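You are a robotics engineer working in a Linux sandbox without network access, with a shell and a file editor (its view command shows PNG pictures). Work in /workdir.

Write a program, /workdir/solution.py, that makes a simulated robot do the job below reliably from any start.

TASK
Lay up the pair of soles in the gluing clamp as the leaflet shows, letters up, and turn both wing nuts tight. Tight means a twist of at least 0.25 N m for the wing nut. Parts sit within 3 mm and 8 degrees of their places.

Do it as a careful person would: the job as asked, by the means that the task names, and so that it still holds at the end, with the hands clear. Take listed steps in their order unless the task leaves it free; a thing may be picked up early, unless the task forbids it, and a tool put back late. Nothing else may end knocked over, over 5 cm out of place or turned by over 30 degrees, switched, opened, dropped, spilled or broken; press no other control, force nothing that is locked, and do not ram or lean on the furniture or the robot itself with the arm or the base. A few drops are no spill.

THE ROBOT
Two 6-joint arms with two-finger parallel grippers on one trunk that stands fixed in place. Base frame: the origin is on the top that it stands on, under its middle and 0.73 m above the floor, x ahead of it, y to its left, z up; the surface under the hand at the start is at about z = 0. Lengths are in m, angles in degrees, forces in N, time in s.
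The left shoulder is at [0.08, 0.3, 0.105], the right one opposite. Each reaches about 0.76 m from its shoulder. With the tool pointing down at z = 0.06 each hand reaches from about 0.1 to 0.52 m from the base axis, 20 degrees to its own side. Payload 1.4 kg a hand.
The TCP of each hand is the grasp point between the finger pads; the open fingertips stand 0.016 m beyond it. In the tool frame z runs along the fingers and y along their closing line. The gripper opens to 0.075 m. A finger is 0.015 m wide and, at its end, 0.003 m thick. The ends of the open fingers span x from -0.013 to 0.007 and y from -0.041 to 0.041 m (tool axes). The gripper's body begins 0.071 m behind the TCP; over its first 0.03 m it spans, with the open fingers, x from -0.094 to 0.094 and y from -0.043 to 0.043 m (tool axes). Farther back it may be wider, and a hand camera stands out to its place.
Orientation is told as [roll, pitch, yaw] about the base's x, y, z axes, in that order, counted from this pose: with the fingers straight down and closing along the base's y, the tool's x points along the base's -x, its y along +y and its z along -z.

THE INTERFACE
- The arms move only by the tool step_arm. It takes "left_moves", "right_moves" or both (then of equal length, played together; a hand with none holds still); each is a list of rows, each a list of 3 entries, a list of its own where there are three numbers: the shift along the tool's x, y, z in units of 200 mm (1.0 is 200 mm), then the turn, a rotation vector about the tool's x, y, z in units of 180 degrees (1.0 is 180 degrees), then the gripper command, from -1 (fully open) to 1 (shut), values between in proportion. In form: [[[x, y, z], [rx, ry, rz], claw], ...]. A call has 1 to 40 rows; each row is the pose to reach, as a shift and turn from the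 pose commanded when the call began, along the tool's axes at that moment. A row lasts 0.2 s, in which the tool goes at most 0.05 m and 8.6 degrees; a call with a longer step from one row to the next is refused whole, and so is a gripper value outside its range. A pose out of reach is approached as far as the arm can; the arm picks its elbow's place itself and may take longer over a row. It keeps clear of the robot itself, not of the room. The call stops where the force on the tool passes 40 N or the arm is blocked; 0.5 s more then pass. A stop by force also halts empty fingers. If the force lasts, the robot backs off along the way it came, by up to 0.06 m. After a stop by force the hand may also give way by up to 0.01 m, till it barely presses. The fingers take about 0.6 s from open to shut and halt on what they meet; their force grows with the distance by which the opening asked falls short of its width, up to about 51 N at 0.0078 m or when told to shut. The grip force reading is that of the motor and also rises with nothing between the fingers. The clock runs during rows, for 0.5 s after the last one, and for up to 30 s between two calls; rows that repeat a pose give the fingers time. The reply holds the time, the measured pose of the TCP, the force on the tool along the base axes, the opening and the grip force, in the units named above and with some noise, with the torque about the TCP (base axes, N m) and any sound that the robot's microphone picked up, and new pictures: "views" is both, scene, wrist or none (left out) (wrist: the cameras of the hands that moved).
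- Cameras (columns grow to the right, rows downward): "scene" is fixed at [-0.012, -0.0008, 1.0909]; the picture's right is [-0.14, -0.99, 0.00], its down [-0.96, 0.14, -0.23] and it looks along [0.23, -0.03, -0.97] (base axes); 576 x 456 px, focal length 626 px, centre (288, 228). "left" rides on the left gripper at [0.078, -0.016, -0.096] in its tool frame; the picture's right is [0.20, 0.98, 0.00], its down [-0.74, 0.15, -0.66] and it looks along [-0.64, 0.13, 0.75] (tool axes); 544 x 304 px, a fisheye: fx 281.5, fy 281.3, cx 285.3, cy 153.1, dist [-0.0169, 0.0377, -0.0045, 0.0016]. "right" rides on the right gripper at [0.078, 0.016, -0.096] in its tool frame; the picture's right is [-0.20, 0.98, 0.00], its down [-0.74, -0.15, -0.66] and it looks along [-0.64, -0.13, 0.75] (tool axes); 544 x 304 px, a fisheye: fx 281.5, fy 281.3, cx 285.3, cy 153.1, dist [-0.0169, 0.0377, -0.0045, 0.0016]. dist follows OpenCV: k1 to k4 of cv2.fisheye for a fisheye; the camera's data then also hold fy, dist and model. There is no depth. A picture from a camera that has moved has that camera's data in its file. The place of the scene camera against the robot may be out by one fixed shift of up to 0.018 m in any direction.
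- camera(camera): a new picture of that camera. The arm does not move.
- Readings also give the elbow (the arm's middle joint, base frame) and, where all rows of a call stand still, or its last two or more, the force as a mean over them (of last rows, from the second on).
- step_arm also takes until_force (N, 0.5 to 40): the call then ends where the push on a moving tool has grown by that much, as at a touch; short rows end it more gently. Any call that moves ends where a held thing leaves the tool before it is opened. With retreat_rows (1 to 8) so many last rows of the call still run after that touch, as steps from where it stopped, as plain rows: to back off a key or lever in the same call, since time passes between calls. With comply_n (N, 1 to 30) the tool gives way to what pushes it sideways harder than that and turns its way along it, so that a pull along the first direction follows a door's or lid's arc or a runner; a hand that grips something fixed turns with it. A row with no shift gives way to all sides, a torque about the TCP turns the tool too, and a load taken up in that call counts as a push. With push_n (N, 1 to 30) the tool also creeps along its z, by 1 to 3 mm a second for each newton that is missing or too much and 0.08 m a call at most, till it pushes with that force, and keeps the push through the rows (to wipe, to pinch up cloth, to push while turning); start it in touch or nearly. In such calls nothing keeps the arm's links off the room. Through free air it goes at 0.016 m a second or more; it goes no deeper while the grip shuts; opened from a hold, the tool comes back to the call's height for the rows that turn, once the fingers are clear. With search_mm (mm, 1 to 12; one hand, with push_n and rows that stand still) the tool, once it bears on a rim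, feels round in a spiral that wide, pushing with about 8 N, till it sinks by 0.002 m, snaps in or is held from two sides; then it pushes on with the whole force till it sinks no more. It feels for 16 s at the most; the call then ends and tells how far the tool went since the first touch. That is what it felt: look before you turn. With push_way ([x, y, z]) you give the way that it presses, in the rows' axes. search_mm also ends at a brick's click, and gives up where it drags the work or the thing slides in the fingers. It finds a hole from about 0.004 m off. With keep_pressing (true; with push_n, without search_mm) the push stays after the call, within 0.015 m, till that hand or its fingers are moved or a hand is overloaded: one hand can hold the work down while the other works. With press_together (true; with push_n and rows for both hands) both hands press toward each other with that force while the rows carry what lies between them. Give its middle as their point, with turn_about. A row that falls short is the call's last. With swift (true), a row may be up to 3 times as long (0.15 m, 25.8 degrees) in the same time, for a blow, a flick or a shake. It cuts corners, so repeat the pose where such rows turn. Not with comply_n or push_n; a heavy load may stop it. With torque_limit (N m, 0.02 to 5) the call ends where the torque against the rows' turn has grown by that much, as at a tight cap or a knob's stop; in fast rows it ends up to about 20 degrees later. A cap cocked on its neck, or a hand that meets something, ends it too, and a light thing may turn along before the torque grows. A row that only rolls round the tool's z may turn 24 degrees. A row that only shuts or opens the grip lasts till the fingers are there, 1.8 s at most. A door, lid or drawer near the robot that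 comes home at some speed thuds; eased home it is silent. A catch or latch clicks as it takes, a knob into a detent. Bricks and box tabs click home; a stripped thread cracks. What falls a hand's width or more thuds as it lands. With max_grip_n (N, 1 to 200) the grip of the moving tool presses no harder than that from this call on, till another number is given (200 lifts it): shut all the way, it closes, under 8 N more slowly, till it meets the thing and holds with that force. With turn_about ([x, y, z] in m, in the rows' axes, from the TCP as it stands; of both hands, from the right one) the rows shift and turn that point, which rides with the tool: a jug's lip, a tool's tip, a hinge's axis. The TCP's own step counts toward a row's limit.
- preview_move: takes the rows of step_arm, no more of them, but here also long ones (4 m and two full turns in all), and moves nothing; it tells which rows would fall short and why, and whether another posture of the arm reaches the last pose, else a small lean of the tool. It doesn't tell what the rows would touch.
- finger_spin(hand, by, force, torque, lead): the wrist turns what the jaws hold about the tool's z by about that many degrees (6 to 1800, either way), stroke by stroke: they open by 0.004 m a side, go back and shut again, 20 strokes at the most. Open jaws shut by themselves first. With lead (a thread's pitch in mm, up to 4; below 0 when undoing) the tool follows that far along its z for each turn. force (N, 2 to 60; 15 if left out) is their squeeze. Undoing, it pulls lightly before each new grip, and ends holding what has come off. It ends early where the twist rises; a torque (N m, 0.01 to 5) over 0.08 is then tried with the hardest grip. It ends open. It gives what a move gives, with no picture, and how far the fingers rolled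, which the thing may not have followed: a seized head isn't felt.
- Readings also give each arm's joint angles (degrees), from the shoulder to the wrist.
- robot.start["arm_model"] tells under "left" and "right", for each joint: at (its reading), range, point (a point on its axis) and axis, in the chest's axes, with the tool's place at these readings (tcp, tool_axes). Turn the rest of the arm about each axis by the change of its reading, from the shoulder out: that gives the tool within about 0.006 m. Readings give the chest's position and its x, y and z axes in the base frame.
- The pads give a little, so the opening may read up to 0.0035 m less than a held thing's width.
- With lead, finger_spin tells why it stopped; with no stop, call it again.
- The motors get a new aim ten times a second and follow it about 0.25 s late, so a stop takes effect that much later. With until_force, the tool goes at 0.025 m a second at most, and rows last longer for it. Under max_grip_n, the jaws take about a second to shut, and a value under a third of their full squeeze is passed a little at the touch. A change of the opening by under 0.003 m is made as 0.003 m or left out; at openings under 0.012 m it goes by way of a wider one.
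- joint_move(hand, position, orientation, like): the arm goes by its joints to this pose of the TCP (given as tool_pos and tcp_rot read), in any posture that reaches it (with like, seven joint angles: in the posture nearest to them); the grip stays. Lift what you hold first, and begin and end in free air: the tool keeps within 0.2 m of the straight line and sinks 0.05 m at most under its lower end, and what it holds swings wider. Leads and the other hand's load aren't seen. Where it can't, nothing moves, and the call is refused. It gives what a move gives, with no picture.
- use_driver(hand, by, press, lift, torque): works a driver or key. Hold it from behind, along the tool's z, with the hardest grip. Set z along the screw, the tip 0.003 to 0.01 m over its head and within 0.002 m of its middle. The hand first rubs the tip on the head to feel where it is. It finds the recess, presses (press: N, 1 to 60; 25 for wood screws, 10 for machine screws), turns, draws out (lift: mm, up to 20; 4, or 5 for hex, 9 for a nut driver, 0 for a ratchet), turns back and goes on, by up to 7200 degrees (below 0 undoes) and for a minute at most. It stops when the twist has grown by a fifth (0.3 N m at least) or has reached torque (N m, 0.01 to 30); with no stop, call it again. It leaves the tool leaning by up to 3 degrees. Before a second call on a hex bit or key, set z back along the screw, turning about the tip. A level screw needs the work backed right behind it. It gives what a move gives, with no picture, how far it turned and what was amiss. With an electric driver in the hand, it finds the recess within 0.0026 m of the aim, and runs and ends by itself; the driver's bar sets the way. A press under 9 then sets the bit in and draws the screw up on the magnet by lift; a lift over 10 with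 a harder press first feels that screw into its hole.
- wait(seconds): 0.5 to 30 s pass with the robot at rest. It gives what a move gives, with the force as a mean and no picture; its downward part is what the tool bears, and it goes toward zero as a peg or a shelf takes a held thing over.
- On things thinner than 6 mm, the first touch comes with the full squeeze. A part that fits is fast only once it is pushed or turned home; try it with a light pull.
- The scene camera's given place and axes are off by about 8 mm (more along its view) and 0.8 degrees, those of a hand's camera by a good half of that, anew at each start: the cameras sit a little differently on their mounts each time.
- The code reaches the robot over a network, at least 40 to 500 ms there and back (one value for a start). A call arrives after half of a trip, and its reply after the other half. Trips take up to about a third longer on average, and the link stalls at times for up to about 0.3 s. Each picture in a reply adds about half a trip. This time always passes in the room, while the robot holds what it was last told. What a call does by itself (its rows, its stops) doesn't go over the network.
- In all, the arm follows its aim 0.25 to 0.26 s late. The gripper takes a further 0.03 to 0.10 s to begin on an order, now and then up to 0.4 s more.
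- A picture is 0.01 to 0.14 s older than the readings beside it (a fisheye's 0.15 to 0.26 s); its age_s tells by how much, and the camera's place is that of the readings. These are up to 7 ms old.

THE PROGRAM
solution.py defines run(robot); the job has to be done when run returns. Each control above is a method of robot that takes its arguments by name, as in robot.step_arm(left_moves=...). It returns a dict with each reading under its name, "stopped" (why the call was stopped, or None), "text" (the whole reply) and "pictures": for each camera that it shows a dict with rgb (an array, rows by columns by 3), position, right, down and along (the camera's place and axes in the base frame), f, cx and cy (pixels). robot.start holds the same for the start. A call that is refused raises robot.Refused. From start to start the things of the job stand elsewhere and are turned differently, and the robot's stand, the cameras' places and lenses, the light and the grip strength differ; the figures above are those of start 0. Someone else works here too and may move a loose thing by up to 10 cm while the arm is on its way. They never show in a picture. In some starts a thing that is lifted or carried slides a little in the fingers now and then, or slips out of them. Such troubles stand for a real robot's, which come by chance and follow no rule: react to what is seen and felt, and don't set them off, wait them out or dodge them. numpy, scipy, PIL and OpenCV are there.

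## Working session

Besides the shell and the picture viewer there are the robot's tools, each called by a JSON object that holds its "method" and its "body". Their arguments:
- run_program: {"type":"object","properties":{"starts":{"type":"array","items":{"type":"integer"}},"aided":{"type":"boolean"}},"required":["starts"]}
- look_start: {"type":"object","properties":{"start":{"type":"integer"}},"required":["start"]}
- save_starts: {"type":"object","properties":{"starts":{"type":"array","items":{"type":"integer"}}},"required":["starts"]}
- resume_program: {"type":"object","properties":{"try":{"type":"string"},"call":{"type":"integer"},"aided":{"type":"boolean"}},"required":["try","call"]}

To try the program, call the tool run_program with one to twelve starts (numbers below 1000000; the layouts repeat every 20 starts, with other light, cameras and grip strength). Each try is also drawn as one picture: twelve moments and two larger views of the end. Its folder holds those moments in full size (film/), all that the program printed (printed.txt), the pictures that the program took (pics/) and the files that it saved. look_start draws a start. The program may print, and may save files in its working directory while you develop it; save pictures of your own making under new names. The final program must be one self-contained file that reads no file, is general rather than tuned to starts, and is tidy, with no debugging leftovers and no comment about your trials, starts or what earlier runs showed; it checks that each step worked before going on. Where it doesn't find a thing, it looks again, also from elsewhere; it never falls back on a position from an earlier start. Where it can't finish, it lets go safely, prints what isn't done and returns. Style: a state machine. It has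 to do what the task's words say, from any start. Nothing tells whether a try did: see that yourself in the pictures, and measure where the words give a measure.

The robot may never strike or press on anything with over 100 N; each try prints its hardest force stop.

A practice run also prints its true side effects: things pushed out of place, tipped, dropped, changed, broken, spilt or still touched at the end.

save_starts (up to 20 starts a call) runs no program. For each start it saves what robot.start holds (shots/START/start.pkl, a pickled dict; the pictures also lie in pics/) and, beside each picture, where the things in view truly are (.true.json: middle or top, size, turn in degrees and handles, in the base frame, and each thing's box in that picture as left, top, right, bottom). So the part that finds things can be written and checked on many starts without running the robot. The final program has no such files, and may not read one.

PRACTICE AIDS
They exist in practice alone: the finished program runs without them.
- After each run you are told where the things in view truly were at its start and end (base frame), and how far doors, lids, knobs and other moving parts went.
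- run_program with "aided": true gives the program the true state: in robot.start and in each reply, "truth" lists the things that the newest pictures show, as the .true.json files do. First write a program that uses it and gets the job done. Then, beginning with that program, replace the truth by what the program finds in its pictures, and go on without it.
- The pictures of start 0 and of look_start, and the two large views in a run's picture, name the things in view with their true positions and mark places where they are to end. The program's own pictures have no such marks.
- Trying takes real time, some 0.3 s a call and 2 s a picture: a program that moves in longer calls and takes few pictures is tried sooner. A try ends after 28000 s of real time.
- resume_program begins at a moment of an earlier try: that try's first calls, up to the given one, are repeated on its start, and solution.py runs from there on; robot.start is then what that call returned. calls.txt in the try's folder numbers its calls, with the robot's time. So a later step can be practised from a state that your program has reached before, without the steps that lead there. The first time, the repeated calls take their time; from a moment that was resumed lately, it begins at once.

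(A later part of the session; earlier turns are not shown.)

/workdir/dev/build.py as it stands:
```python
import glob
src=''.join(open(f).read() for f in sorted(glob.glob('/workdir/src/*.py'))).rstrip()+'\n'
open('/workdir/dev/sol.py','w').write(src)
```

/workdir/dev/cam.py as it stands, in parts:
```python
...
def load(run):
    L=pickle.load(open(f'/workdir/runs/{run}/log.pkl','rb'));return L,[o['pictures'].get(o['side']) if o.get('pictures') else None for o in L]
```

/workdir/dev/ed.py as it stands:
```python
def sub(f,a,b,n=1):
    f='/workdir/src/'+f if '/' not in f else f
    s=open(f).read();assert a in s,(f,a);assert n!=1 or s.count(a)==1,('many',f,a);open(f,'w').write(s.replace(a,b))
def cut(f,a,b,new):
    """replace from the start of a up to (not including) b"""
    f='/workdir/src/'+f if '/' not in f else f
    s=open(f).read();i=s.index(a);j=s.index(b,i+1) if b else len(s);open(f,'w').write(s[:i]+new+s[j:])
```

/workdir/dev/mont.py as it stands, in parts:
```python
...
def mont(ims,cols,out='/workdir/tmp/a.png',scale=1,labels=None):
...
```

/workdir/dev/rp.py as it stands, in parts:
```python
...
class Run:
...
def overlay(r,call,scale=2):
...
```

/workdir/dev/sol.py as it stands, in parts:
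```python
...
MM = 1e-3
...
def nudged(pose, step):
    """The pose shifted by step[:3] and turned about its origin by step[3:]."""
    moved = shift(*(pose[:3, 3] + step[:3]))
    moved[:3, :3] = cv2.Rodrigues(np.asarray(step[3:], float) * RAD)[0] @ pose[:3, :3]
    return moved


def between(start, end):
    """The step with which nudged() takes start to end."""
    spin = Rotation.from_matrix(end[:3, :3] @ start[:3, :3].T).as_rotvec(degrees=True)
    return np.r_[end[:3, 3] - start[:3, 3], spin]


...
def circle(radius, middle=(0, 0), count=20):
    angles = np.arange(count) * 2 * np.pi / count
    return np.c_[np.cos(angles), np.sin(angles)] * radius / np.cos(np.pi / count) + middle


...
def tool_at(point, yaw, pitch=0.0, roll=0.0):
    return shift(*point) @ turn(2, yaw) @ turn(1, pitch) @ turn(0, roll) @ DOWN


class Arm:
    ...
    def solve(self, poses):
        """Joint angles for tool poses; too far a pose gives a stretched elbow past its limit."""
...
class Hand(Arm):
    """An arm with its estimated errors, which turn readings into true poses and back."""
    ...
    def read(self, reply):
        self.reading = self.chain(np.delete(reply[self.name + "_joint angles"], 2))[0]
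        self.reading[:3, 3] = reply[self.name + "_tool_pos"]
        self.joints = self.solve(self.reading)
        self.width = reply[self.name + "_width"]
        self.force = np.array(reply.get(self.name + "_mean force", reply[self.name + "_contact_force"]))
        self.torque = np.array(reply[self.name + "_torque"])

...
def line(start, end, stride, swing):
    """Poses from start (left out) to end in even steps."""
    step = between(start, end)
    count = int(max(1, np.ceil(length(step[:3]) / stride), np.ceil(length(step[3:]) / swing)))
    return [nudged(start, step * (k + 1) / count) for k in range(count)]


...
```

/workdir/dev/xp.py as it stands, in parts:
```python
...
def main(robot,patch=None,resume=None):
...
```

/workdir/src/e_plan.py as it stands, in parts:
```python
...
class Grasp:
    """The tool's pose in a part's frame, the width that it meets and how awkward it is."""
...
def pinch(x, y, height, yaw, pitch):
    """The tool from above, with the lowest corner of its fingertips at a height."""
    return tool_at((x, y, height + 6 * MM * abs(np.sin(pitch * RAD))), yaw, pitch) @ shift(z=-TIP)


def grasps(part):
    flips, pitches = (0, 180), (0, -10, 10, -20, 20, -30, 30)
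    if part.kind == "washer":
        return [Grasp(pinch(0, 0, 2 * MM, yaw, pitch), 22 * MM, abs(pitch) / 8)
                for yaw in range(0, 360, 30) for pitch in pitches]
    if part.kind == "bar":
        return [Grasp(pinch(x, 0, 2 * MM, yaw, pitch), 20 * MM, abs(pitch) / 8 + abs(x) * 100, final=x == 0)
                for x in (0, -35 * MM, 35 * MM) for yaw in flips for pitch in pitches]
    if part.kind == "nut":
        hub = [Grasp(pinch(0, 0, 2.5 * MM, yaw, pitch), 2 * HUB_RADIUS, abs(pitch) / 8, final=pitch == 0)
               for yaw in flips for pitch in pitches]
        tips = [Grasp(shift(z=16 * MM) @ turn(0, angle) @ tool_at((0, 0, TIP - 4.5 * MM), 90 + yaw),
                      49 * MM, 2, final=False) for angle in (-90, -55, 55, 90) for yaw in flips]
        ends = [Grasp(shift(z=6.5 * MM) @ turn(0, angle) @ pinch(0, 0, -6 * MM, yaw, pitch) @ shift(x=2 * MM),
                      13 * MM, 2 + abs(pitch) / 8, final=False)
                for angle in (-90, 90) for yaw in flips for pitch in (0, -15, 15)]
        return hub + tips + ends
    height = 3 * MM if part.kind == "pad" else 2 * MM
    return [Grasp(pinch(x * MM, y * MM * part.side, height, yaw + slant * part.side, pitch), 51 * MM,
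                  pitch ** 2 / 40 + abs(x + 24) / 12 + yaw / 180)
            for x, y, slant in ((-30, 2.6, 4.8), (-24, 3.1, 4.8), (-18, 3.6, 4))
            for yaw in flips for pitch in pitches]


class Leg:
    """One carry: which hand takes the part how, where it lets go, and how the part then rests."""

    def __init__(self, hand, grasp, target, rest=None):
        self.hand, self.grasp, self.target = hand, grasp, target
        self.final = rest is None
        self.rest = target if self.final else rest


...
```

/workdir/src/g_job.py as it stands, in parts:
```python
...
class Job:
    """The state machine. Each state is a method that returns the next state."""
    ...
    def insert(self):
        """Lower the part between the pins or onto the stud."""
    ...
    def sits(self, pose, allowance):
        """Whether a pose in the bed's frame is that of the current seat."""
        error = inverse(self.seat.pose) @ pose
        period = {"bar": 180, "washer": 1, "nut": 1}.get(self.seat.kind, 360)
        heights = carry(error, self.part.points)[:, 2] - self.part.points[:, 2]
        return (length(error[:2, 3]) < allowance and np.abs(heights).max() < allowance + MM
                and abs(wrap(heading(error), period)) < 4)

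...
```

```bash
cd /workdir; cut -c1-170 runs/013*/trace.txt | grep -v 'fit bed q0.[789].* d[0-3]\.'
```

```text
[99] ## Step: right midsole
[99] leg left relay grasp (-24.0 -3.1 18.0 | yaw -4.8 tilt 0.0) to (291.2 54.4 16.8 | yaw -1.0 tilt 0.1)
[102]  fit right midsole q0.96 n69 d6.3mm 1.3deg (296.1 255.4 17.8 | yaw -3.2 tilt 0.3)
[104]  fit right midsole q0.97 n72 d1.0mm 0.3deg (296.5 254.9 18.2 | yaw -3.4 tilt 0.3)
[109]  fit right midsole q0.84 n38 d2.5mm 1.6deg (299.8 255.4 34.9 | yaw -2.6 tilt 1.6)
[109] grip width 46.9 inhand (-25.0 -2.8 20.0 | yaw -5.7 tilt 1.5)
[111]  fit bed q0.83 n349 d4.1mm 0.1deg
[111]  fit right midsole q0.95 n42 d0.6mm 0.3deg (288.1 51.9 33.5 | yaw -1.3 tilt 0.5)
[113]  fit right midsole q0.98 n42 d0.2mm 0.1deg (290.8 53.0 28.1 | yaw -1.2 tilt 0.2)
[118] set_down -> plan
[118] leg right final grasp (-24.0 -3.1 18.0 | yaw -4.8 tilt 0.0) to (291.6 -171.1 26.2 | yaw -1.3 tilt 0.0)
[121]  fit right midsole q1.00 n54 d2.8mm 0.4deg (288.7 54.1 17.3 | yaw -0.6 tilt 0.1)
[123]  fit right midsole q0.98 n51 d0.4mm 0.1deg (288.5 54.2 17.4 | yaw -0.6 tilt 0.1)
[130]  fit right midsole q0.89 n47 d2.1mm 1.9deg (289.6 53.3 35.1 | yaw 0.7 tilt 1.4)
[130] grip width 46.7 inhand (-24.9 -1.5 18.5 | yaw -6.2 tilt 1.6)
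[132]  fit right midsole q0.91 n45 d0.3mm 0.2deg seat(0.5 1.0 43.4 | yaw -0.2 tilt 0.2)
[134]  fit right midsole q0.89 n45 d0.1mm 0.2deg seat(0.3 0.8 38.8 | yaw 0.1 tilt 0.4)
[141]  fit right midsole q0.97 n36 d0.4mm 1.3deg seat(1.3 -1.0 -2.1 | yaw -0.1 tilt 1.2)
[141] ## The right midsole did not go down into its place
[142] insert -> plan
[142] leg right final grasp (-24.9 -1.5 19.5 | yaw -5.9 tilt 3.1) to (291.3 -171.4 26.2 | yaw -1.3 tilt 0.0)
[144]  fit right midsole q0.89 n36 d0.2mm 0.1deg seat(-0.0 -0.4 43.4 | yaw -0.2 tilt 0.7)
[146]  fit right midsole q0.89 n37 d0.1mm 0.0deg seat(0.3 -0.6 39.1 | yaw 0.2 tilt 0.2)
[153]  fit right midsole q1.00 n37 d0.3mm 1.2deg seat(0.6 -0.4 -2.6 | yaw -0.3 tilt 1.4)
[153] ## The right midsole did not go down into its place
[154] insert -> plan
[154] leg right final grasp (-24.6 -1.5 19.9 | yaw -5.5 tilt 4.4) to (291.4 -171.4 26.2 | yaw -1.2 tilt 0.0)
[156]  fit right midsole q0.86 n36 d0.2mm 0.1deg seat(-0.3 0.5 44.2 | yaw 0.1 tilt 0.5)
[158]  fit right midsole q0.87 n38 d0.1mm 0.0deg seat(-0.3 0.0 40.0 | yaw 0.1 tilt 0.2)
[165]  fit right midsole q0.92 n38 d0.1mm 0.3deg seat(0.3 -0.6 -0.9 | yaw -0.2 tilt 0.4)
[168]  fit right midsole q1.00 n44 d0.5mm 0.3deg seat(-0.3 -0.1 -0.4 | yaw -0.4 tilt 0.1)
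[168] ## Step: left footbed
[168] leg left final grasp (-24.0 3.1 18.0 | yaw 4.8 tilt 0.0) to (293.6 -67.9 36.2 | yaw -1.2 tilt 0.0)
[171]  fit left footbed q0.96 n45 d5.7mm 1.2deg (295.6 153.1 17.4 | yaw -3.1 tilt 0.1)
[173]  fit left footbed q0.95 n56 d0.2mm 0.2deg (295.6 152.9 17.5 | yaw -3.3 tilt 0.1)
[178]  fit left footbed q0.90 n40 d1.1mm 1.6deg (296.2 154.0 36.8 | yaw -4.9 tilt 0.8)
[178] grip width 45.6 inhand (-23.6 1.9 18.2 | yaw 6.1 tilt 0.7)
[180]  fit left footbed q0.97 n40 d0.4mm 0.1deg seat(-0.7 -1.2 34.5 | yaw 0.2 tilt 0.1)
[182]  fit left footbed q0.97 n37 d0.1mm 0.2deg seat(-1.7 0.2 26.9 | yaw 0.1 tilt 0.4)
[188]  fit left footbed q0.77 n31 d0.3mm 0.9deg seat(-0.5 -0.1 -2.0 | yaw 0.4 tilt 0.9)
[188]  fit left footbed q0.78 n32 d0.4mm 1.1deg seat(-0.4 -0.1 -2.3 | yaw 0.4 tilt 1.2)
[191]  fit left footbed q1.00 n35 d0.6mm 0.2deg seat(-0.6 0.1 -0.2 | yaw 0.5 tilt 0.2)
[191] ## Step: right footbed
[191] leg right final grasp (-24.0 -3.1 18.0 | yaw -4.8 tilt 0.0) to (291.7 -172.6 36.2 | yaw -1.3 tilt 0.0)
[194]  fit right footbed q0.94 n51 d10.3mm 1.1deg (284.7 -394.8 17.4 | yaw 0.9 tilt 0.1)
[194] approach -> plan
[194] leg right final grasp (-24.0 -3.1 18.0 | yaw -4.8 tilt 0.0) to (291.7 -172.8 36.1 | yaw -1.4 tilt 0.1)
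[196]  fit right footbed q1.00 n54 d1.0mm 0.2deg (283.9 -394.9 17.8 | yaw 0.7 tilt 0.2)
[198]  fit right footbed q0.98 n49 d1.0mm 0.2deg (283.2 -394.1 18.0 | yaw 0.5 tilt 0.2)
[203]  fit right footbed q0.69 n42 d0.6mm 1.9deg (282.9 -395.1 36.5 | yaw 2.3 tilt 0.5)
[203]  fit right footbed q0.88 n40 d3.6mm 3.0deg (283.9 -396.3 33.6 | yaw 2.6 tilt 2.2)
[203] grip width 45.9 inhand (-23.9 -1.6 21.2 | yaw -6.9 tilt 2.4)
[205]  fit right footbed q0.97 n38 d0.4mm 0.2deg seat(0.5 -3.0 33.6 | yaw 0.2 tilt 0.8)
[207]  fit right footbed q0.97 n36 d0.1mm 0.4deg seat(0.1 -0.6 28.2 | yaw 0.0 tilt 0.4)
[213]  fit right footbed q0.86 n36 d0.0mm 0.2deg seat(0.5 -0.9 -1.0 | yaw -0.2 tilt 0.2)
[216]  fit right footbed q1.00 n43 d0.8mm 0.8deg seat(-0.7 -0.5 -0.1 | yaw -1.0 tilt 0.2)
[216] ## Step: left pad
[216] leg left final grasp (-24.0 3.1 19.0 | yaw 4.8 tilt 0.0) to (294.1 -69.3 44.0 | yaw -1.4 tilt 0.1)
[219]  fit left pad q0.81 n70 d12.8mm 1.6deg (460.9 203.7 10.0 | yaw 88.5 tilt 0.1)
[219] approach -> plan
[219] leg left final grasp (-24.0 3.1 19.0 | yaw 4.8 tilt 0.0) to (293.9 -69.1 44.0 | yaw -1.4 tilt 0.1)
[221]  fit left pad q0.82 n88 d1.9mm 0.3deg (461.3 202.3 10.4 | yaw 88.8 tilt 0.2)
[223]  fit left pad q0.78 n86 d1.2mm 0.6deg (461.5 201.4 10.7 | yaw 88.4 tilt 0.2)
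[223]  fit left pad q0.78 n86 d1.3mm 0.6deg (461.5 201.3 10.8 | yaw 88.4 tilt 0.1)
[223]  fit left pad q0.78 n85 d2.7mm 0.2deg (462.1 200.4 12.1 | yaw 88.6 tilt 0.2)
[228]  fit left pad q0.82 n72 d1.5mm 0.2deg (459.7 202.0 28.3 | yaw 88.2 tilt 0.4)
[228] grip width 54.5 inhand (-24.4 1.8 18.1 | yaw 4.8 tilt 0.2)
[230]  fit left pad q0.80 n75 d0.3mm 0.0deg seat(-1.1 -0.7 26.1 | yaw -0.0 tilt 0.2)
[232]  fit left pad q0.79 n70 d0.2mm 0.1deg seat(-0.8 -0.1 19.7 | yaw -0.1 tilt 0.3)
[237]  fit left pad q0.81 n62 d0.1mm 0.3deg seat(0.2 -0.3 -0.1 | yaw 0.0 tilt 0.4)
[240]  fit left pad q0.97 n58 d0.7mm 0.2deg seat(0.7 0.1 0.0 | yaw 0.1 tilt 0.1)
[240] ## Step: right pad
[240] leg right relay grasp (-21.2 -3.3 19.8 | yaw 175.2 tilt 10.0) to (454.7 -410.0 8.6 | yaw 88.7 tilt 0.1)
[243]  fit right pad q0.42 n33 d0.0mm 0.0deg (480.0 -447.0 10.0 | yaw 136.0 tilt 0.0)
[243]  fit right pad q1.00 n40 d14.1mm 1.1deg (473.6 -459.3 10.0 | yaw 134.9 tilt 0.1)
[243] approach -> plan
[243] leg right relay grasp (-21.2 -3.3 19.8 | yaw 175.2 tilt 10.0) to (454.0 -435.7 8.6 | yaw 88.7 tilt 0.1)
[245]  fit right pad q0.97 n36 d0.5mm 0.3deg (473.5 -459.6 10.0 | yaw 134.7 tilt 0.3)
[247]  fit right pad q0.93 n60 d1.0mm 0.4deg (473.1 -458.6 10.0 | yaw 135.1 tilt 0.4)
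[253]  fit right pad q0.89 n61 d3.2mm 0.8deg (472.6 -456.0 28.0 | yaw 135.8 tilt 0.8)
[253] grip width 52.8 inhand (-24.3 -1.1 21.2 | yaw 174.3 tilt 10.4)
[255]  fit right pad q0.86 n77 d0.6mm 0.3deg (453.3 -432.8 22.5 | yaw 89.1 tilt 0.6)
[257]  fit right pad q0.94 n77 d0.6mm 0.4deg (454.0 -435.3 21.5 | yaw 89.1 tilt 0.1)
[262] set_down -> plan
[262] leg right final grasp (-24.0 -3.1 19.0 | yaw -4.8 tilt 0.0) to (291.4 -173.2 44.0 | yaw -1.5 tilt 0.1)
[264]  fit bed q0.87 n163 d4.5mm 0.7deg
[264]  fit right pad q0.93 n88 d2.8mm 1.0deg (456.1 -437.2 8.8 | yaw 87.8 tilt 0.1)
[266]  fit right pad q0.86 n85 d0.4mm 0.0deg (456.0 -437.5 9.0 | yaw 87.8 tilt 0.1)
[269] ## The fingers did not close well on the right pad
[271] grip width 61.3 inhand False
[271] leg right final grasp (-24.0 -3.1 19.0 | yaw -4.8 tilt 0.0) to (291.6 -173.1 43.9 | yaw -1.4 tilt 0.1)
[273]  fit right pad q0.93 n82 d2.3mm 0.5deg (458.1 -437.3 9.2 | yaw 88.2 tilt 0.3)
[275]  fit right pad q0.90 n86 d0.7mm 0.1deg (458.0 -438.0 9.4 | yaw 88.2 tilt 0.2)
[278] ## The fingers did not close well on the right pad
[280] grip width 61.1 inhand False
[280] leg right final grasp (-24.0 -3.1 19.0 | yaw -4.8 tilt 0.0) to (291.7 -173.1 43.9 | yaw -1.4 tilt 0.1)
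[282]  fit right pad q0.94 n83 d2.1mm 0.8deg (459.9 -438.0 9.5 | yaw 89.0 tilt 0.3)
[284]  fit right pad q0.88 n88 d0.6mm 0.2deg (459.6 -438.5 9.7 | yaw 89.2 tilt 0.3)
[287] ## The fingers did not close well on the right pad
[289] grip width 60.7 inhand False
[289] plan -> give_up
[289] ## Not done: right pad, toe bar, heel bar, toe washer, heel washer, toe nut, heel nut
[289] give_up -> None
[289] wall 297s clock 540.3
```

```bash
cd /workdir/dev; python3 - <<'E'
from rp import *
r=Run('013')
for i in range(262,272):
    n,k,o=r.L[i]
    if n=='step_arm':
        print(i,len(k['right_moves']),np.array(k['right_moves'][-1][0])*200,np.array(k['right_moves'][-1][1])*180,np.array(o['right_tool_pos'])*1000,o['right_contact_force'],o['right_width'],o['right_joint angles'])
mont([overlay(r,c,2) for c in (264,266,273,228)],2,scale=.85)
E
```

```text
262 8 [ -9.589   0.977 -43.888] [ 0.005  0.002 -0.001] [ 463.6 -454.3   78.6] [-1.5, 0.8, -0.8] 0.0588 [-22.0, 34.6, 0.0, 68.7, 71.6, 101.6, 73.8]
263 28 [ -1.203   1.051 -10.437] [ 16.166   0.299 178.037] [ 464.3 -453.6   89.7] [2.1, -0.8, 1.6] 0.0728 [-14.4, 32.4, 0.0, 71.4, 74.2, 91.7, -99.5]
265 5 [-1.39   0.142 36.667] [-0.37   0.677  0.304] [ 465.4 -453.8   54.3] [-0.9, 0.1, 1.9] 0.0608 [-14.2, 33.6, 0.0, 77.6, 67.1, 92.2, -99.3]
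267 5 [-0.916  0.716 16.158] [-0.043  0.276  0.289] [ 464.4 -452.8   36.8] [0.5, -1.3, 0.6] 0.0608 [-13.9, 34.1, 0.0, 80.9, 63.2, 92.5, -98.7]
268 3 [ 0.452 -1.47   3.215] [ 0.051 -0.058 -0.005] [ 465.4 -453.6   33.8] [-2.0, -0.4, 0.2] 0.0608 [-14.1, 34.6, 0.0, 80.7, 63.0, 92.5, -98.7]
269 2 [0. 0. 0.] [0. 0. 0.] [ 465.2 -453.8   33.4] [-4.1, 0.2, -0.5] 0.0553 [-14.1, 34.9, 0.0, 80.4, 63.3, 92.5, -98.5]
270 2 [0. 0. 0.] [0. 0. 0.] [ 465.3 -454.2   32.8] [1.2, -0.9, 0.1] 0.0613 [-14.1, 34.7, 0.0, 80.8, 62.9, 92.5, -98.5]
271 3 [  0.919  -0.281 -19.902] [-0.006 -0.001 -0.   ] [ 466.  -454.1   52.4] [-0.7, 0.5, -2.2] 0.0613 [-14.1, 33.9, 0.0, 77.5, 66.7, 92.5, -98.5]
```

View /workdir/tmp/a.png

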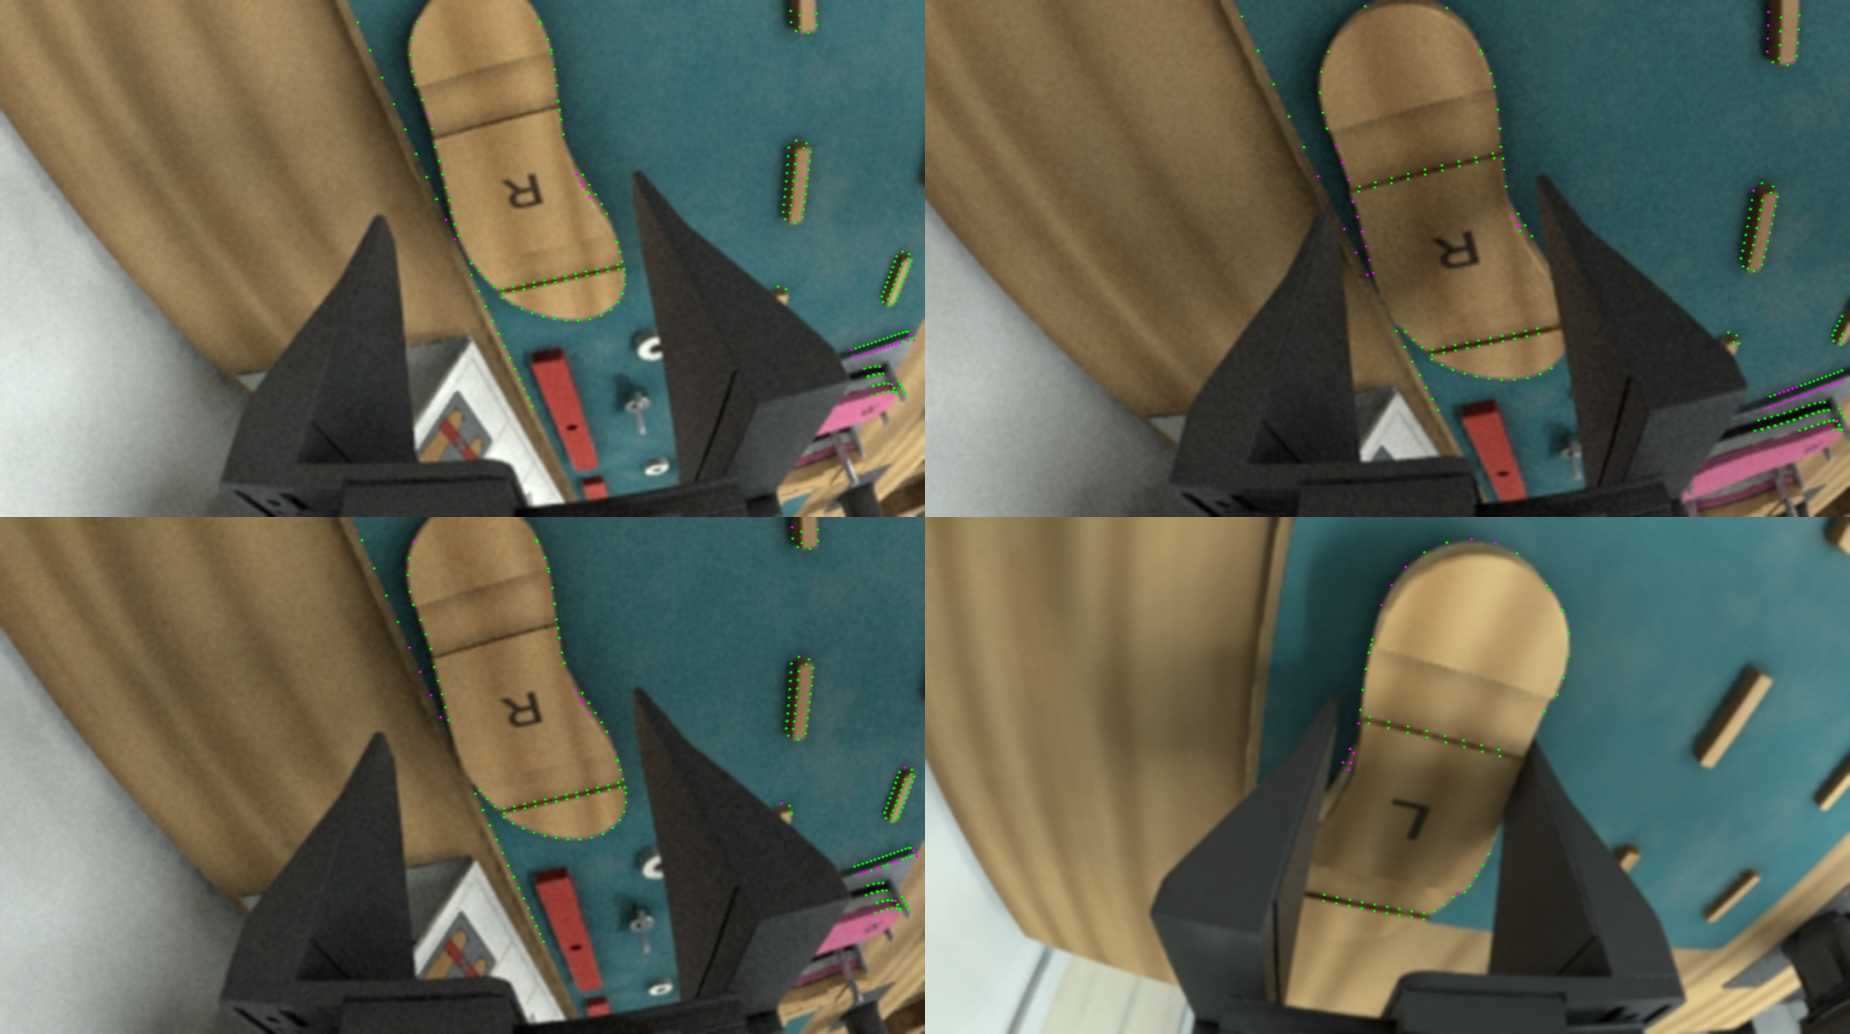

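```bash
cd /workdir/dev; python3 - <<'E'
from ed import *
cut('e_plan.py','''    height = 3 * MM if part.kind == "pad"''','''class Leg''','''    height, width, places = 2 * MM, 51 * MM, ((-30, 2.6, 4.8), (-24, 3.1, 4.8), (-18, 3.6, 4))
    if part.kind == "pad":
        height, width, places = 3 * MM, 55 * MM, ((-30, 1.5, 2), (-24, 1.5, 2), (-15, 1.3, 1))
    return [Grasp(pinch(x * MM, y * MM * part.side, height, yaw + slant * part.side, pitch), width,
                  pitch ** 2 / 40 + abs(x + 24) / 12 + yaw / 180)
            for x, y, slant in places for yaw in flips for pitch in pitches]


''')
sub('g_job.py','np.abs(heights).max() < allowance + MM','heights.max() < allowance + MM')
E
python3 build.py
cat > ../solution.py <<'E'
import sys; sys.path.insert(0,'/workdir/dev')
from xp import *
def run(robot): main(robot,None,('013',240))
Job.TRIES=5
E
```

```text
(no output)
```

{"method": "resume_program", "body": {"try": "013_start4", "call": 240}}

```text
start 4: the program ran to its end; ended at 562 s after 57 calls; force stops 0; side effects: none; picture: runs/014_start4/film.png
truly, at the start (base frame, m): steel clamp bed middle [0.293, -0.116, 0.049], turned -90.0 degrees; black left outsole middle [0.291, 0.058, 0.021], turned -3.0 degrees; white left midsole middle [0.291, -0.292, 0.022], turned 2.0 degrees; pink left footbed middle [0.291, 0.156, 0.021], turned -2.0 degrees; left wooden pressure pad middle [0.452, 0.212, 0.019], turned 90.0 degrees; black right outsole middle [0.291, -0.485, 0.021], turned 3.0 degrees; white right midsole middle [0.291, 0.257, 0.022], turned -2.0 degrees; pink right footbed middle [0.291, -0.387, 0.021], turned 2.0 degrees; right wooden pressure pad middle [0.48, -0.447, 0.019], turned 136.0 degrees; red clamp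 bar middle [0.48, -0.011, 0.015], turned -90.0 degrees; white nylon washer middle [0.416, -0.294, 0.014], turned -126.0 degrees; red clamp bar middle [0.48, -0.221, 0.015], turned -90.0 degrees; white nylon washer middle [0.419, -0.1, 0.014], turned 26.0 degrees; wing nut middle [0.431, 0.004, 0.022], turned -90.0 degrees; wing nut middle [0.431, -0.236, 0.022], turned -90.0 degrees; teal work board middle [0.343, -0.116, 0.009], turned -90.0 degrees
truly, at the end (base frame, m): steel clamp bed middle [0.293, -0.116, 0.049], turned -90.0 degrees; black left outsole middle [0.292, -0.066, 0.022], turned 0.0 degrees; white left midsole middle [0.293, -0.065, 0.031], turned 0.0 degrees; pink left footbed middle [0.293, -0.064, 0.04], turned 1.0 degrees; left wooden pressure pad middle [0.294, -0.064, 0.052], turned 0.0 degrees; black right outsole middle [0.292, -0.167, 0.022], turned 0.0 degrees; white right midsole middle [0.292, -0.167, 0.031], turned 0.0 degrees; pink right footbed middle [0.292, -0.168, 0.04], turned -1.0 degrees; right wooden pressure pad middle [0.293, -0.167, 0.052], turned 0.0 degrees; red clamp bar middle [0.48, -0.011, 0.015], turned -90.0 degrees; white nylon washer middle [0.416, -0.294, 0.014], turned -126.0 degrees; red clamp bar middle [0.481, -0.221, 0.015], turned -91.0 degrees; white nylon washer middle [0.419, -0.1, 0.014], turned 26.0 degrees; wing nut middle [0.431, 0.004, 0.022], turned -90.0 degrees; wing nut middle [0.431, -0.236, 0.022], turned -90.0 degrees; clamp leaflet middle [0.616, -0.111, 0.133], turned -90.0 degrees
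[297] The bar slipped out of the fingers
[297] Not done: toe bar, heel bar, toe washer, heel washer, toe nut, heel nut
```

```bash
cd /workdir; cut -c1-200 runs/014*/trace.txt | grep -v 'fit bed q0.[789].* d[0-3]\.'
```

```text
[240] ## Step: right pad
[240] leg right relay grasp (-21.2 -1.6 19.8 | yaw 178.0 tilt 10.0) to (454.7 -410.0 8.6 | yaw 88.7 tilt 0.1)
[243]  fit right pad q0.44 n32 d0.0mm 0.0deg (480.0 -447.0 10.0 | yaw 136.0 tilt 0.0)
[243]  fit right pad q1.00 n37 d14.1mm 1.2deg (473.7 -459.3 10.0 | yaw 134.8 tilt 0.1)
[243] approach -> plan
[243] leg right relay grasp (-21.2 -1.6 19.8 | yaw 178.0 tilt 10.0) to (454.0 -435.7 8.6 | yaw 88.7 tilt 0.1)
[245]  fit right pad q0.97 n36 d0.4mm 0.2deg (473.4 -459.6 10.0 | yaw 134.8 tilt 0.3)
[247]  fit right pad q0.95 n55 d0.8mm 0.4deg (473.0 -458.7 10.0 | yaw 135.1 tilt 0.5)
[252]  fit right pad q0.92 n61 d1.7mm 0.5deg (472.0 -457.4 29.6 | yaw 135.1 tilt 0.7)
[252] grip width 52.8 inhand (-23.1 -1.2 19.6 | yaw 177.8 tilt 10.5)
[254]  fit right pad q0.84 n80 d1.2mm 0.5deg (452.7 -433.0 22.3 | yaw 89.4 tilt 0.6)
[256]  fit right pad q0.95 n80 d0.6mm 0.2deg (454.1 -435.5 19.4 | yaw 88.8 tilt 0.4)
[261] set_down -> plan
[261] leg right final grasp (-24.0 -1.5 19.0 | yaw -2.0 tilt 0.0) to (291.5 -173.2 43.9 | yaw -1.4 tilt 0.1)
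[263]  fit bed q0.91 n145 d5.1mm 0.8deg
[263]  fit right pad q0.95 n86 d2.0mm 0.5deg (455.7 -436.4 8.9 | yaw 88.3 tilt 0.1)
[265]  fit right pad q0.88 n97 d0.8mm 0.1deg (455.8 -437.1 9.0 | yaw 88.2 tilt 0.2)
[270]  fit right pad q0.79 n80 d2.1mm 0.4deg (454.2 -439.1 25.6 | yaw 87.8 tilt 0.2)
[270] grip width 55.1 inhand (-22.7 -2.0 18.7 | yaw -1.6 tilt 0.2)
[272]  fit bed q0.88 n314 d4.3mm 0.5deg
[272]  fit right pad q0.87 n76 d0.4mm 0.4deg seat(-0.1 -3.0 24.5 | yaw 0.3 tilt 0.6)
[274]  fit right pad q0.86 n72 d0.1mm 0.1deg seat(-0.1 -1.3 20.0 | yaw -0.2 tilt 0.3)
[279]  fit right pad q0.90 n72 d0.1mm 0.1deg seat(-0.2 0.4 -1.1 | yaw 0.3 tilt 0.3)
[282]  fit right pad q0.97 n78 d0.2mm 0.4deg seat(-0.1 0.2 0.0 | yaw 0.2 tilt 0.3)
[282] ## Step: toe bar
[282] leg right final grasp (-0.0 0.0 18.0 | yaw 0.0 tilt 0.0) to (334.9 -121.7 57.9 | yaw 88.7 tilt 0.1)
[284]  fit bar q0.92 n125 d8.9mm 1.2deg (478.6 -229.6 10.2 | yaw -91.2 tilt 0.1)
[284] approach -> plan
[284] leg right final grasp (-0.0 0.0 18.0 | yaw 0.0 tilt 0.0) to (335.2 -121.5 57.8 | yaw 88.7 tilt 0.1)
[286]  fit bar q0.92 n119 d0.3mm 0.1deg (478.5 -229.4 10.1 | yaw -91.1 tilt 0.0)
[288]  fit bed q0.67 n232 d1.2mm 0.2deg
[288]  fit bar q0.72 n121 d0.5mm 0.2deg (478.8 -229.8 10.0 | yaw -91.3 tilt 0.1)
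[288]  fit bar q0.71 n121 d0.5mm 0.2deg (478.8 -229.8 10.0 | yaw -91.3 tilt 0.1)
[288]  fit bar q0.72 n120 d0.7mm 0.2deg (478.8 -230.0 9.8 | yaw -91.3 tilt 0.2)
[296]  fit bar q0.91 n74 d0.8mm 0.3deg (477.9 -230.0 25.8 | yaw -91.5 tilt 0.2)
[296] grip width 19.9 inhand (0.6 -0.2 20.0 | yaw -0.0 tilt 0.2)
[297] STOP stopped in row 7 (right hand): the held thing left the tool; the commanded pose is now the measured one
[297] carry -> dropped
[297] ## The bar slipped out of the fingers
[297] dropped -> search
[297] search -> give_up
[297] ## Not done: toe bar, heel bar, toe washer, heel washer, toe nut, heel nut
[297] give_up -> None
[297] wall 77s clock 561.8
```

```bash
cd /workdir/dev; cat >> rp.py <<'E'
def calls(r,a,b):
    for i in range(a,min(b+1,len(r.L))):
        n,k,o=r.L[i]
        if n=='step_arm':
            h='right' if 'right_moves' in k else 'left';m=k[h+'_moves']
            print(i,h[0],len(m),np.round(np.array(m[-1][0])*200,1),np.round(np.array(m[-1][1])*180,1),'%.2f'%m[-1][2],{a:b for a,b in k.items() if 'moves' not in a and a!='push_way'},'p',np.array(o[h+'_tool_pos'])*1000,'F',o[h+'_contact_force'],'T',o[h+'_torque'],'w',o[h+'_width'],o[h+'_grip_force'],o['stopped'] or '')
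        else: print(i,n)
E
python3 - <<'E'
from rp import *
r=Run('014');calls(r,288,297);print(r.L[297][2]['text'])
mont([overlay(r,c,2) for c in (282,286,288,296)],2,scale=.85)
E
```

```text
288 camera
289 r 4 [ 0.6  0.8 11.1] [-0.1  0.  -0.1] 0.20 {} p [ 480.5 -219.8   31.8] F [0.7, 0.5, 0.8] T [0.0, 0.01, 0.03] w 0.0301 0.0 
290 r 3 [-0.1  0.6  3.1] [-0.3  0.1 -0. ] 0.20 {} p [ 481.1 -219.9   28.1] F [-3.3, -0.4, -0.7] T [0.0, -0.02, -0.02] w 0.0301 0.0 
291 r 2 [-0.   0.3 -1. ] [-0.   0.1 -0.2] 0.20 {} p [ 483.2 -219.7   30.1] F [-4.3, -0.4, -0.1] T [-0.02, -0.03, 0.0] w 0.0301 0.0 
292 r 2 [ 0.  -1.7  0.7] [0.1 0.1 0.2] 0.20 {} p [ 481.2 -219.8   28.2] F [2.6, 0.7, -0.4] T [-0.02, 0.03, -0.02] w 0.0301 0.2 
293 r 2 [ 0.2  0.5 -1.4] [-0.2  0.1  0.2] 0.20 {} p [ 480.7 -219.8   29.9] F [3.8, 0.5, -0.2] T [-0.01, 0.04, 0.0] w 0.0301 0.1 
294 r 2 [0. 0. 0.] [0. 0. 0.] 1.00 {'max_grip_n': 30} p [ 480.8 -220.1   31. ] F [-1.3, 0.5, 0.8] T [-0.07, 0.0, -0.02] w 0.0199 27.8 
295 r 5 [ -0.7   0.7 -19.9] [ 0. -0. -0.] 1.00 {} p [ 480.9 -220.1   47.8] F [0.1, -0.3, -4.2] T [0.04, 0.0, -0.01] w 0.0199 28.2 
296 camera
297 r 40 [  78.5 -141.3  -80.6] [  -2.1   -0.8 -149.6] 1.00 {} p [ 474.3 -216.6  124.3] F [0.9, 0.2, 1.3] T [0.0, 0.01, -0.03] w 0.0006 0.1 stopped in row 7 (right hand): the held thing left the tool; the commanded pose is now the measured one
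clock: 561.8
left_tool_pos: [0.2483, 0.4727, 0.1413]
left_tcp_rot: [-1.7, 2.4, -0.8]
left_contact_force: [-0.3, -0.2, 0.2]
left_torque: [0.01, -0.04, -0.02]
left_width: 0.0595
left_grip_force: 0.0
left_joint angles: [-36.5, 6.3, 0.0, 94.7, 81.9, 90.1, -37.2]
left_elbow: [0.1002, 0.3288, 0.367]
right_tool_pos: [0.4743, -0.2166, 0.1243]
right_tcp_rot: [2.1, -2.0, -85.8]
right_contact_force: [0.9, 0.2, 1.3]
right_torque: [0.0, 0.01, -0.03]
right_width: 0.0006
right_grip_force: 0.1
right_joint angles: [6.3, 32.3, 0.0, 62.9, 82.7, 92.1, 91.9]
right_elbow: [0.22, -0.2822, 0.3279]
right joints allow a turn about the tool's z of: [20.0, -30.0]
chest position: [-0.0001, 0.0002, 0.105]
chest axes: [[1.0, 0.0, 0.0], [0.0, 1.0, 0.0], [0.0, 0.0, 1.0]]
stopped in row 7 (right hand): the held thing left the tool; the commanded pose is now the measured one
```

View /workdir/tmp/a.png

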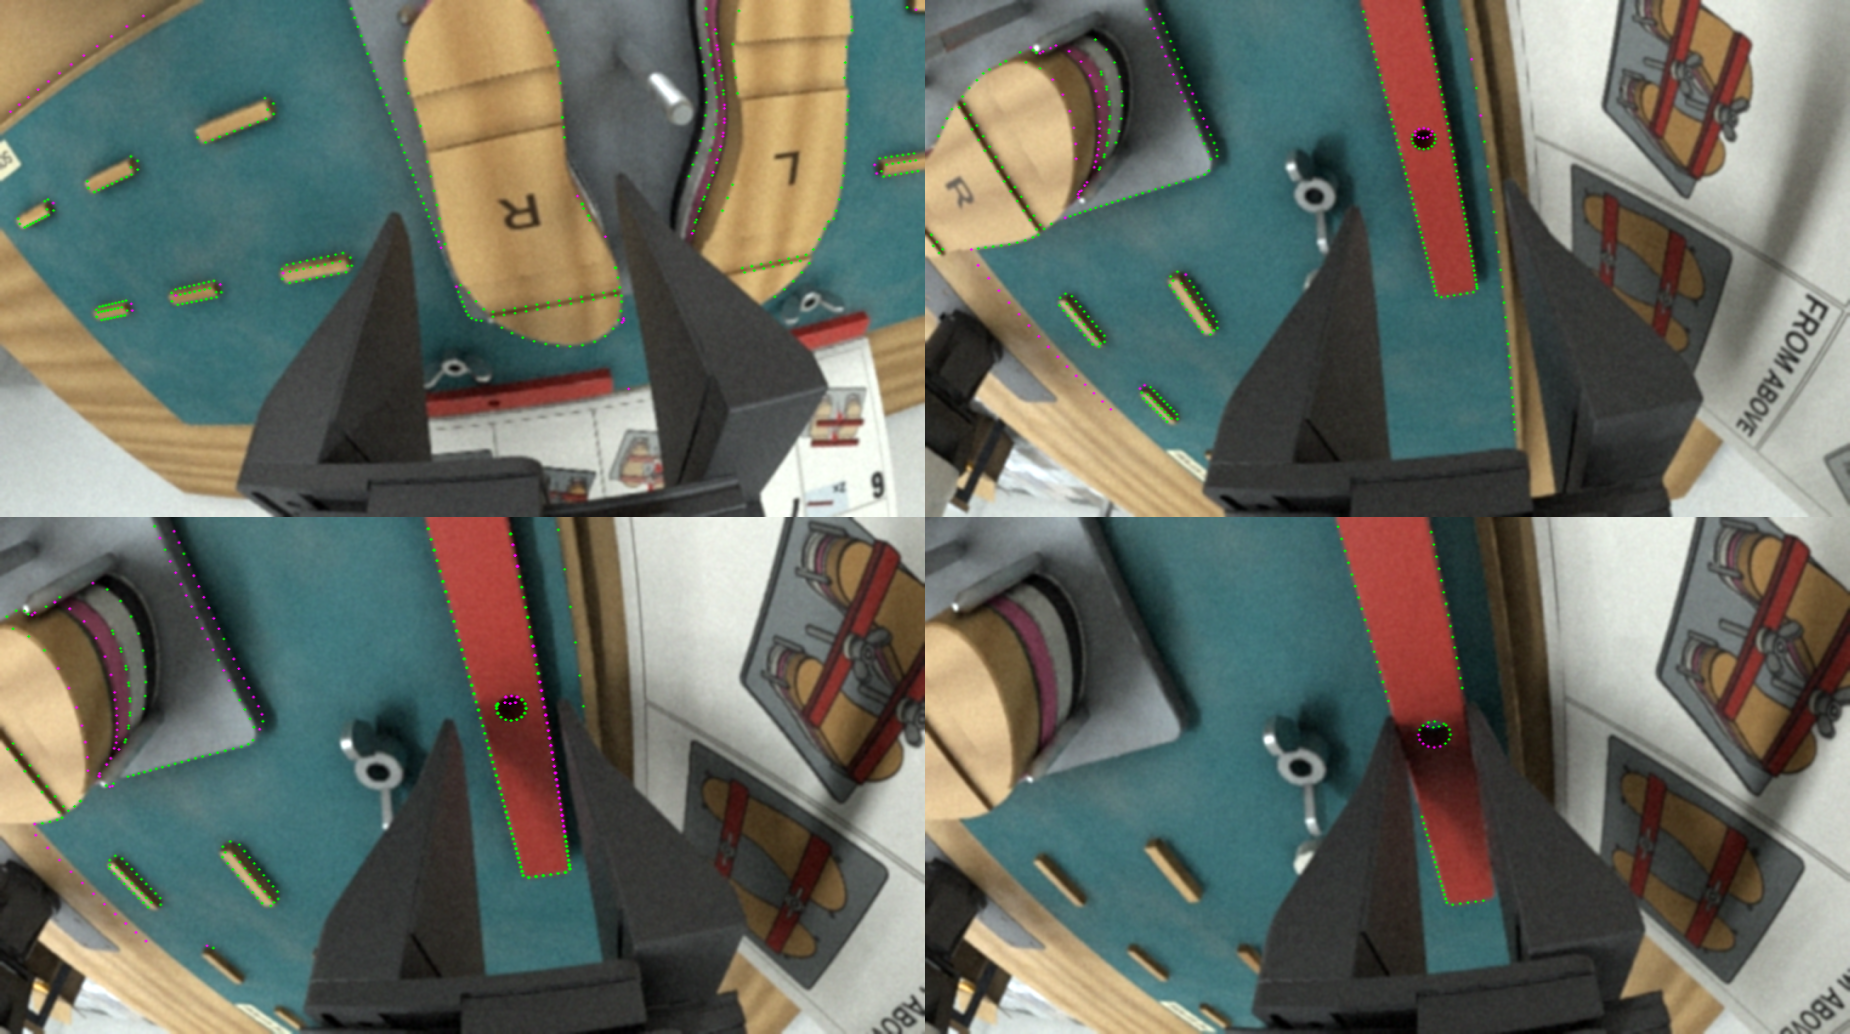

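```bash
cd /workdir/dev; cat > small.py <<'E'
from rp import *
def data(names):
    D=[]
    for nm in names:
        L=pickle.load(open(glob.glob('/workdir/runs/%s*'%nm)[0]+'/log.pkl','rb'))
        H={'left':Hand(1,L[0][2]),'right':Hand(-1,L[0][2])};prev={'left':None,'right':None};valid=False
        for i,(n,k,o) in enumerate(L[1:],1):
            if n!='step_arm': continue
            h='right' if 'right_moves' in k else 'left';hd=H[h];m=k[h+'_moves']
            q0=hd.joints;r0=hd.reading
            Q=np.array([q0]+[hd.solve(r0@nudged(np.eye(4),np.r_[np.array(x[0])*.2,np.array(x[1])*180])) for x in m])
            for x in H.values(): x.read(o)
            d=np.diff(Q,axis=0);last=np.zeros(6)
            for row in d: last=np.where(abs(row)>.002,row,last)
            if valid and prev[h] is not None and not o['stopped'] and not any(a in k for a in('push_n','torque_limit')):
                D.append((Q[-1]-q0,hd.joints-q0,prev[h].copy(),last,len(m),i))
            prev[h]=last if prev[h] is None else np.where(last!=0,last,prev[h]);valid=True
    return D
if __name__=='__main__':
    D=data(['011','012','013','014'])
    c,m,p,l=[np.array([d[i] for d in D]) for i in range(4)]
    ims=[]
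    for j in range(6):
        im=np.full((400,600,3),255,np.uint8);cv2.line(im,(0,200),(600,200),(0,0,0));cv2.line(im,(300,0),(300,400),(0,0,0))
        for a in(-.5,.5):cv2.line(im,(0,int(200-a*200)),(600,int(200-a*200)),(200,200,200))
        for a in(-1,1):cv2.line(im,(300+a*100,0),(300+a*100,400),(200,200,200))
        for a,b,pp,ll in zip(c[:,j],m[:,j],p[:,j],l[:,j]):
            x=np.clip(a if abs(a)<2 else np.sign(ll)*(2+min(abs(a),20)/25),-2.9,2.9)
            cv2.circle(im,(int(300+x*100),int(200-(b-a)*200)),2,(255,0,0) if pp>0 else (0,0,255),-1)
        ims.append(im)
    mont(ims,3,labels=range(6))
E
python3 small.py
```

```text
(no output)
```

View /workdir/tmp/a.png

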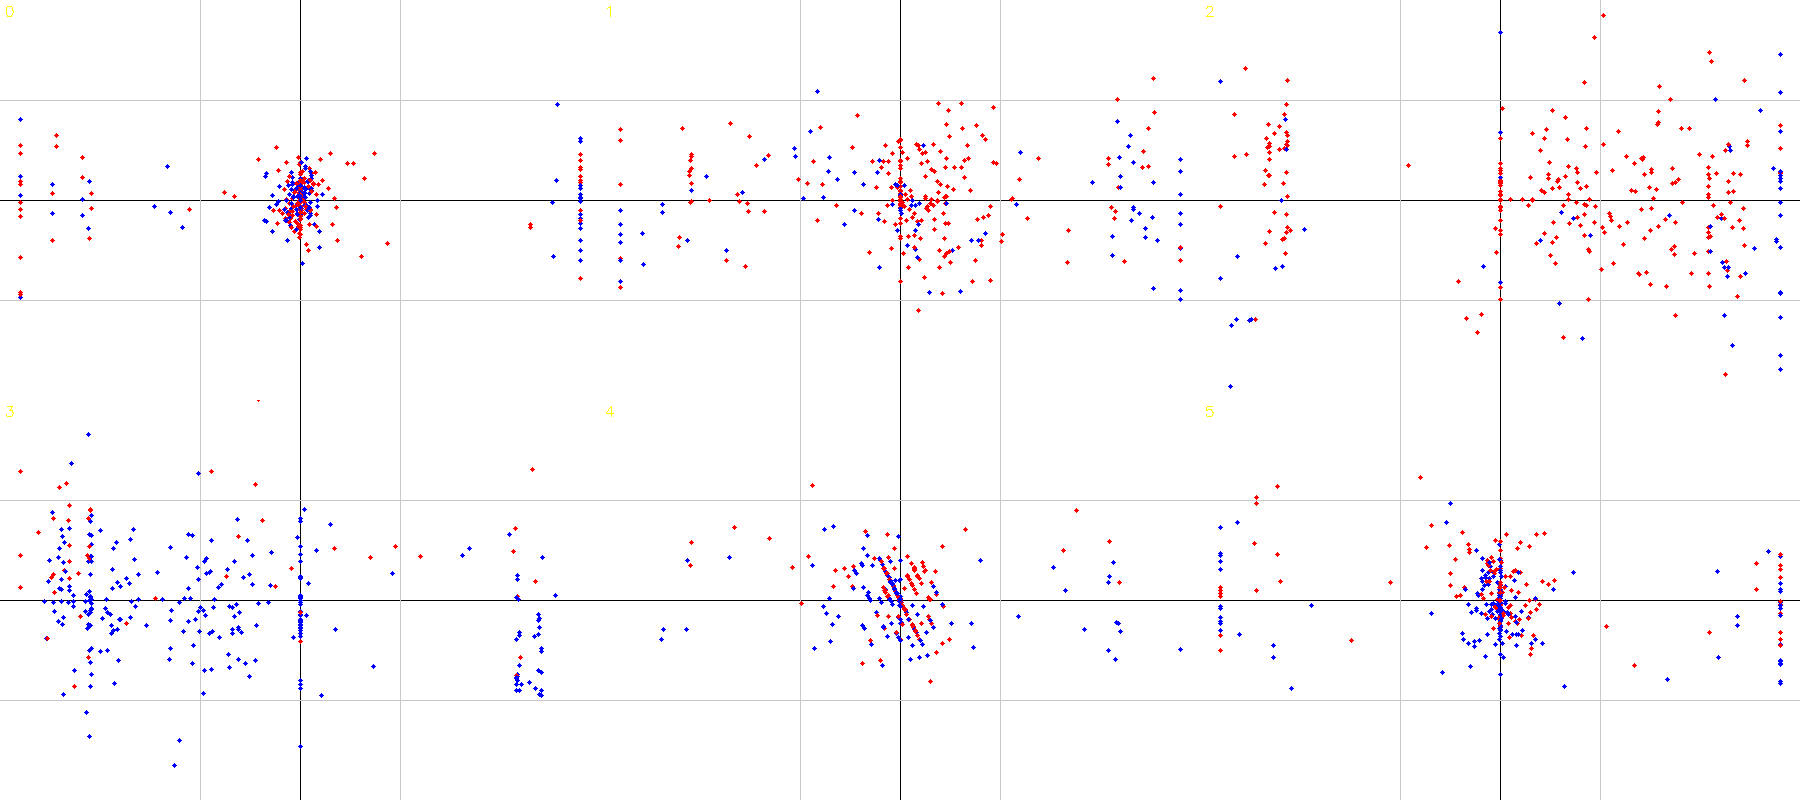

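```bash
cd /workdir/dev; cat > small2.py <<'E'
from rp import *
def series(nms,hn):
    L=None
    for nm in nms:
        M=pickle.load(open(glob.glob('/workdir/runs/%s*'%nm)[0]+'/log.pkl','rb'))
        L=M if L is None else [a if b[0]=='old' else b for a,b in zip(L+[None]*999,M)]
    hd=Hand(1 if hn=='left' else -1,L[0][2]);cmd=tool_at((.4,.3*hd.side,.133),0);cmd[:3,3]=np.round(hd.reading[:3,3],2);E=[]
    for i,(n,k,o) in enumerate(L[1:],1):
        if n!='step_arm': continue
        hd.read(o);m=k.get(hn+'_moves')
        if m: x=m[-1];cmd=cmd@nudged(np.eye(4),np.r_[np.array(x[0])*.2,np.array(x[1])*180])
        if o['stopped']: break
        E.append(np.r_[i,bool(m),hd.joints-hd.solve(cmd),between(cmd,hd.reading)[:3]*1e3])
    return np.array(E)
E=series(['012','013','014'],'right')
ims=[]
for j in range(9):
    im=np.full((300,600,3),255,np.uint8);cv2.line(im,(0,150),(600,150),(0,0,0));sc=150 if j<6 else 30
    P=np.int32(np.c_[np.arange(len(E))*600/len(E),150-E[:,2+j]*sc]);cv2.polylines(im,[P],False,(180,180,180))
    for p,e in zip(P,E): cv2.circle(im,tuple(p),2,(255,0,0) if e[1] else (0,0,255),-1)
    ims.append(im)
    e=E[E[:,1]>0,2+j];e=e-e.mean();print(j,'sd %.2f'%e.std(),'ac',[round(float(np.corrcoef(e[:-k],e[k:])[0,1]),2) for k in(1,2,3,5)])
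mont(ims,3,labels=range(9))
E
python3 small2.py
```

```text
0 sd 0.17 ac [0.52, 0.41, 0.34, 0.21]
1 sd 0.28 ac [0.53, 0.29, 0.26, 0.38]
2 sd 0.44 ac [0.59, 0.36, 0.27, 0.4]
3 sd 0.25 ac [0.39, 0.03, -0.09, 0.1]
4 sd 0.22 ac [0.73, 0.48, 0.31, 0.11]
5 sd 0.21 ac [0.57, 0.27, 0.14, -0.08]
6 sd 0.61 ac [0.39, 0.25, 0.15, 0.06]
7 sd 0.59 ac [0.41, 0.23, 0.1, -0.08]
8 sd 0.85 ac [0.3, 0.01, -0.08, -0.19]
```

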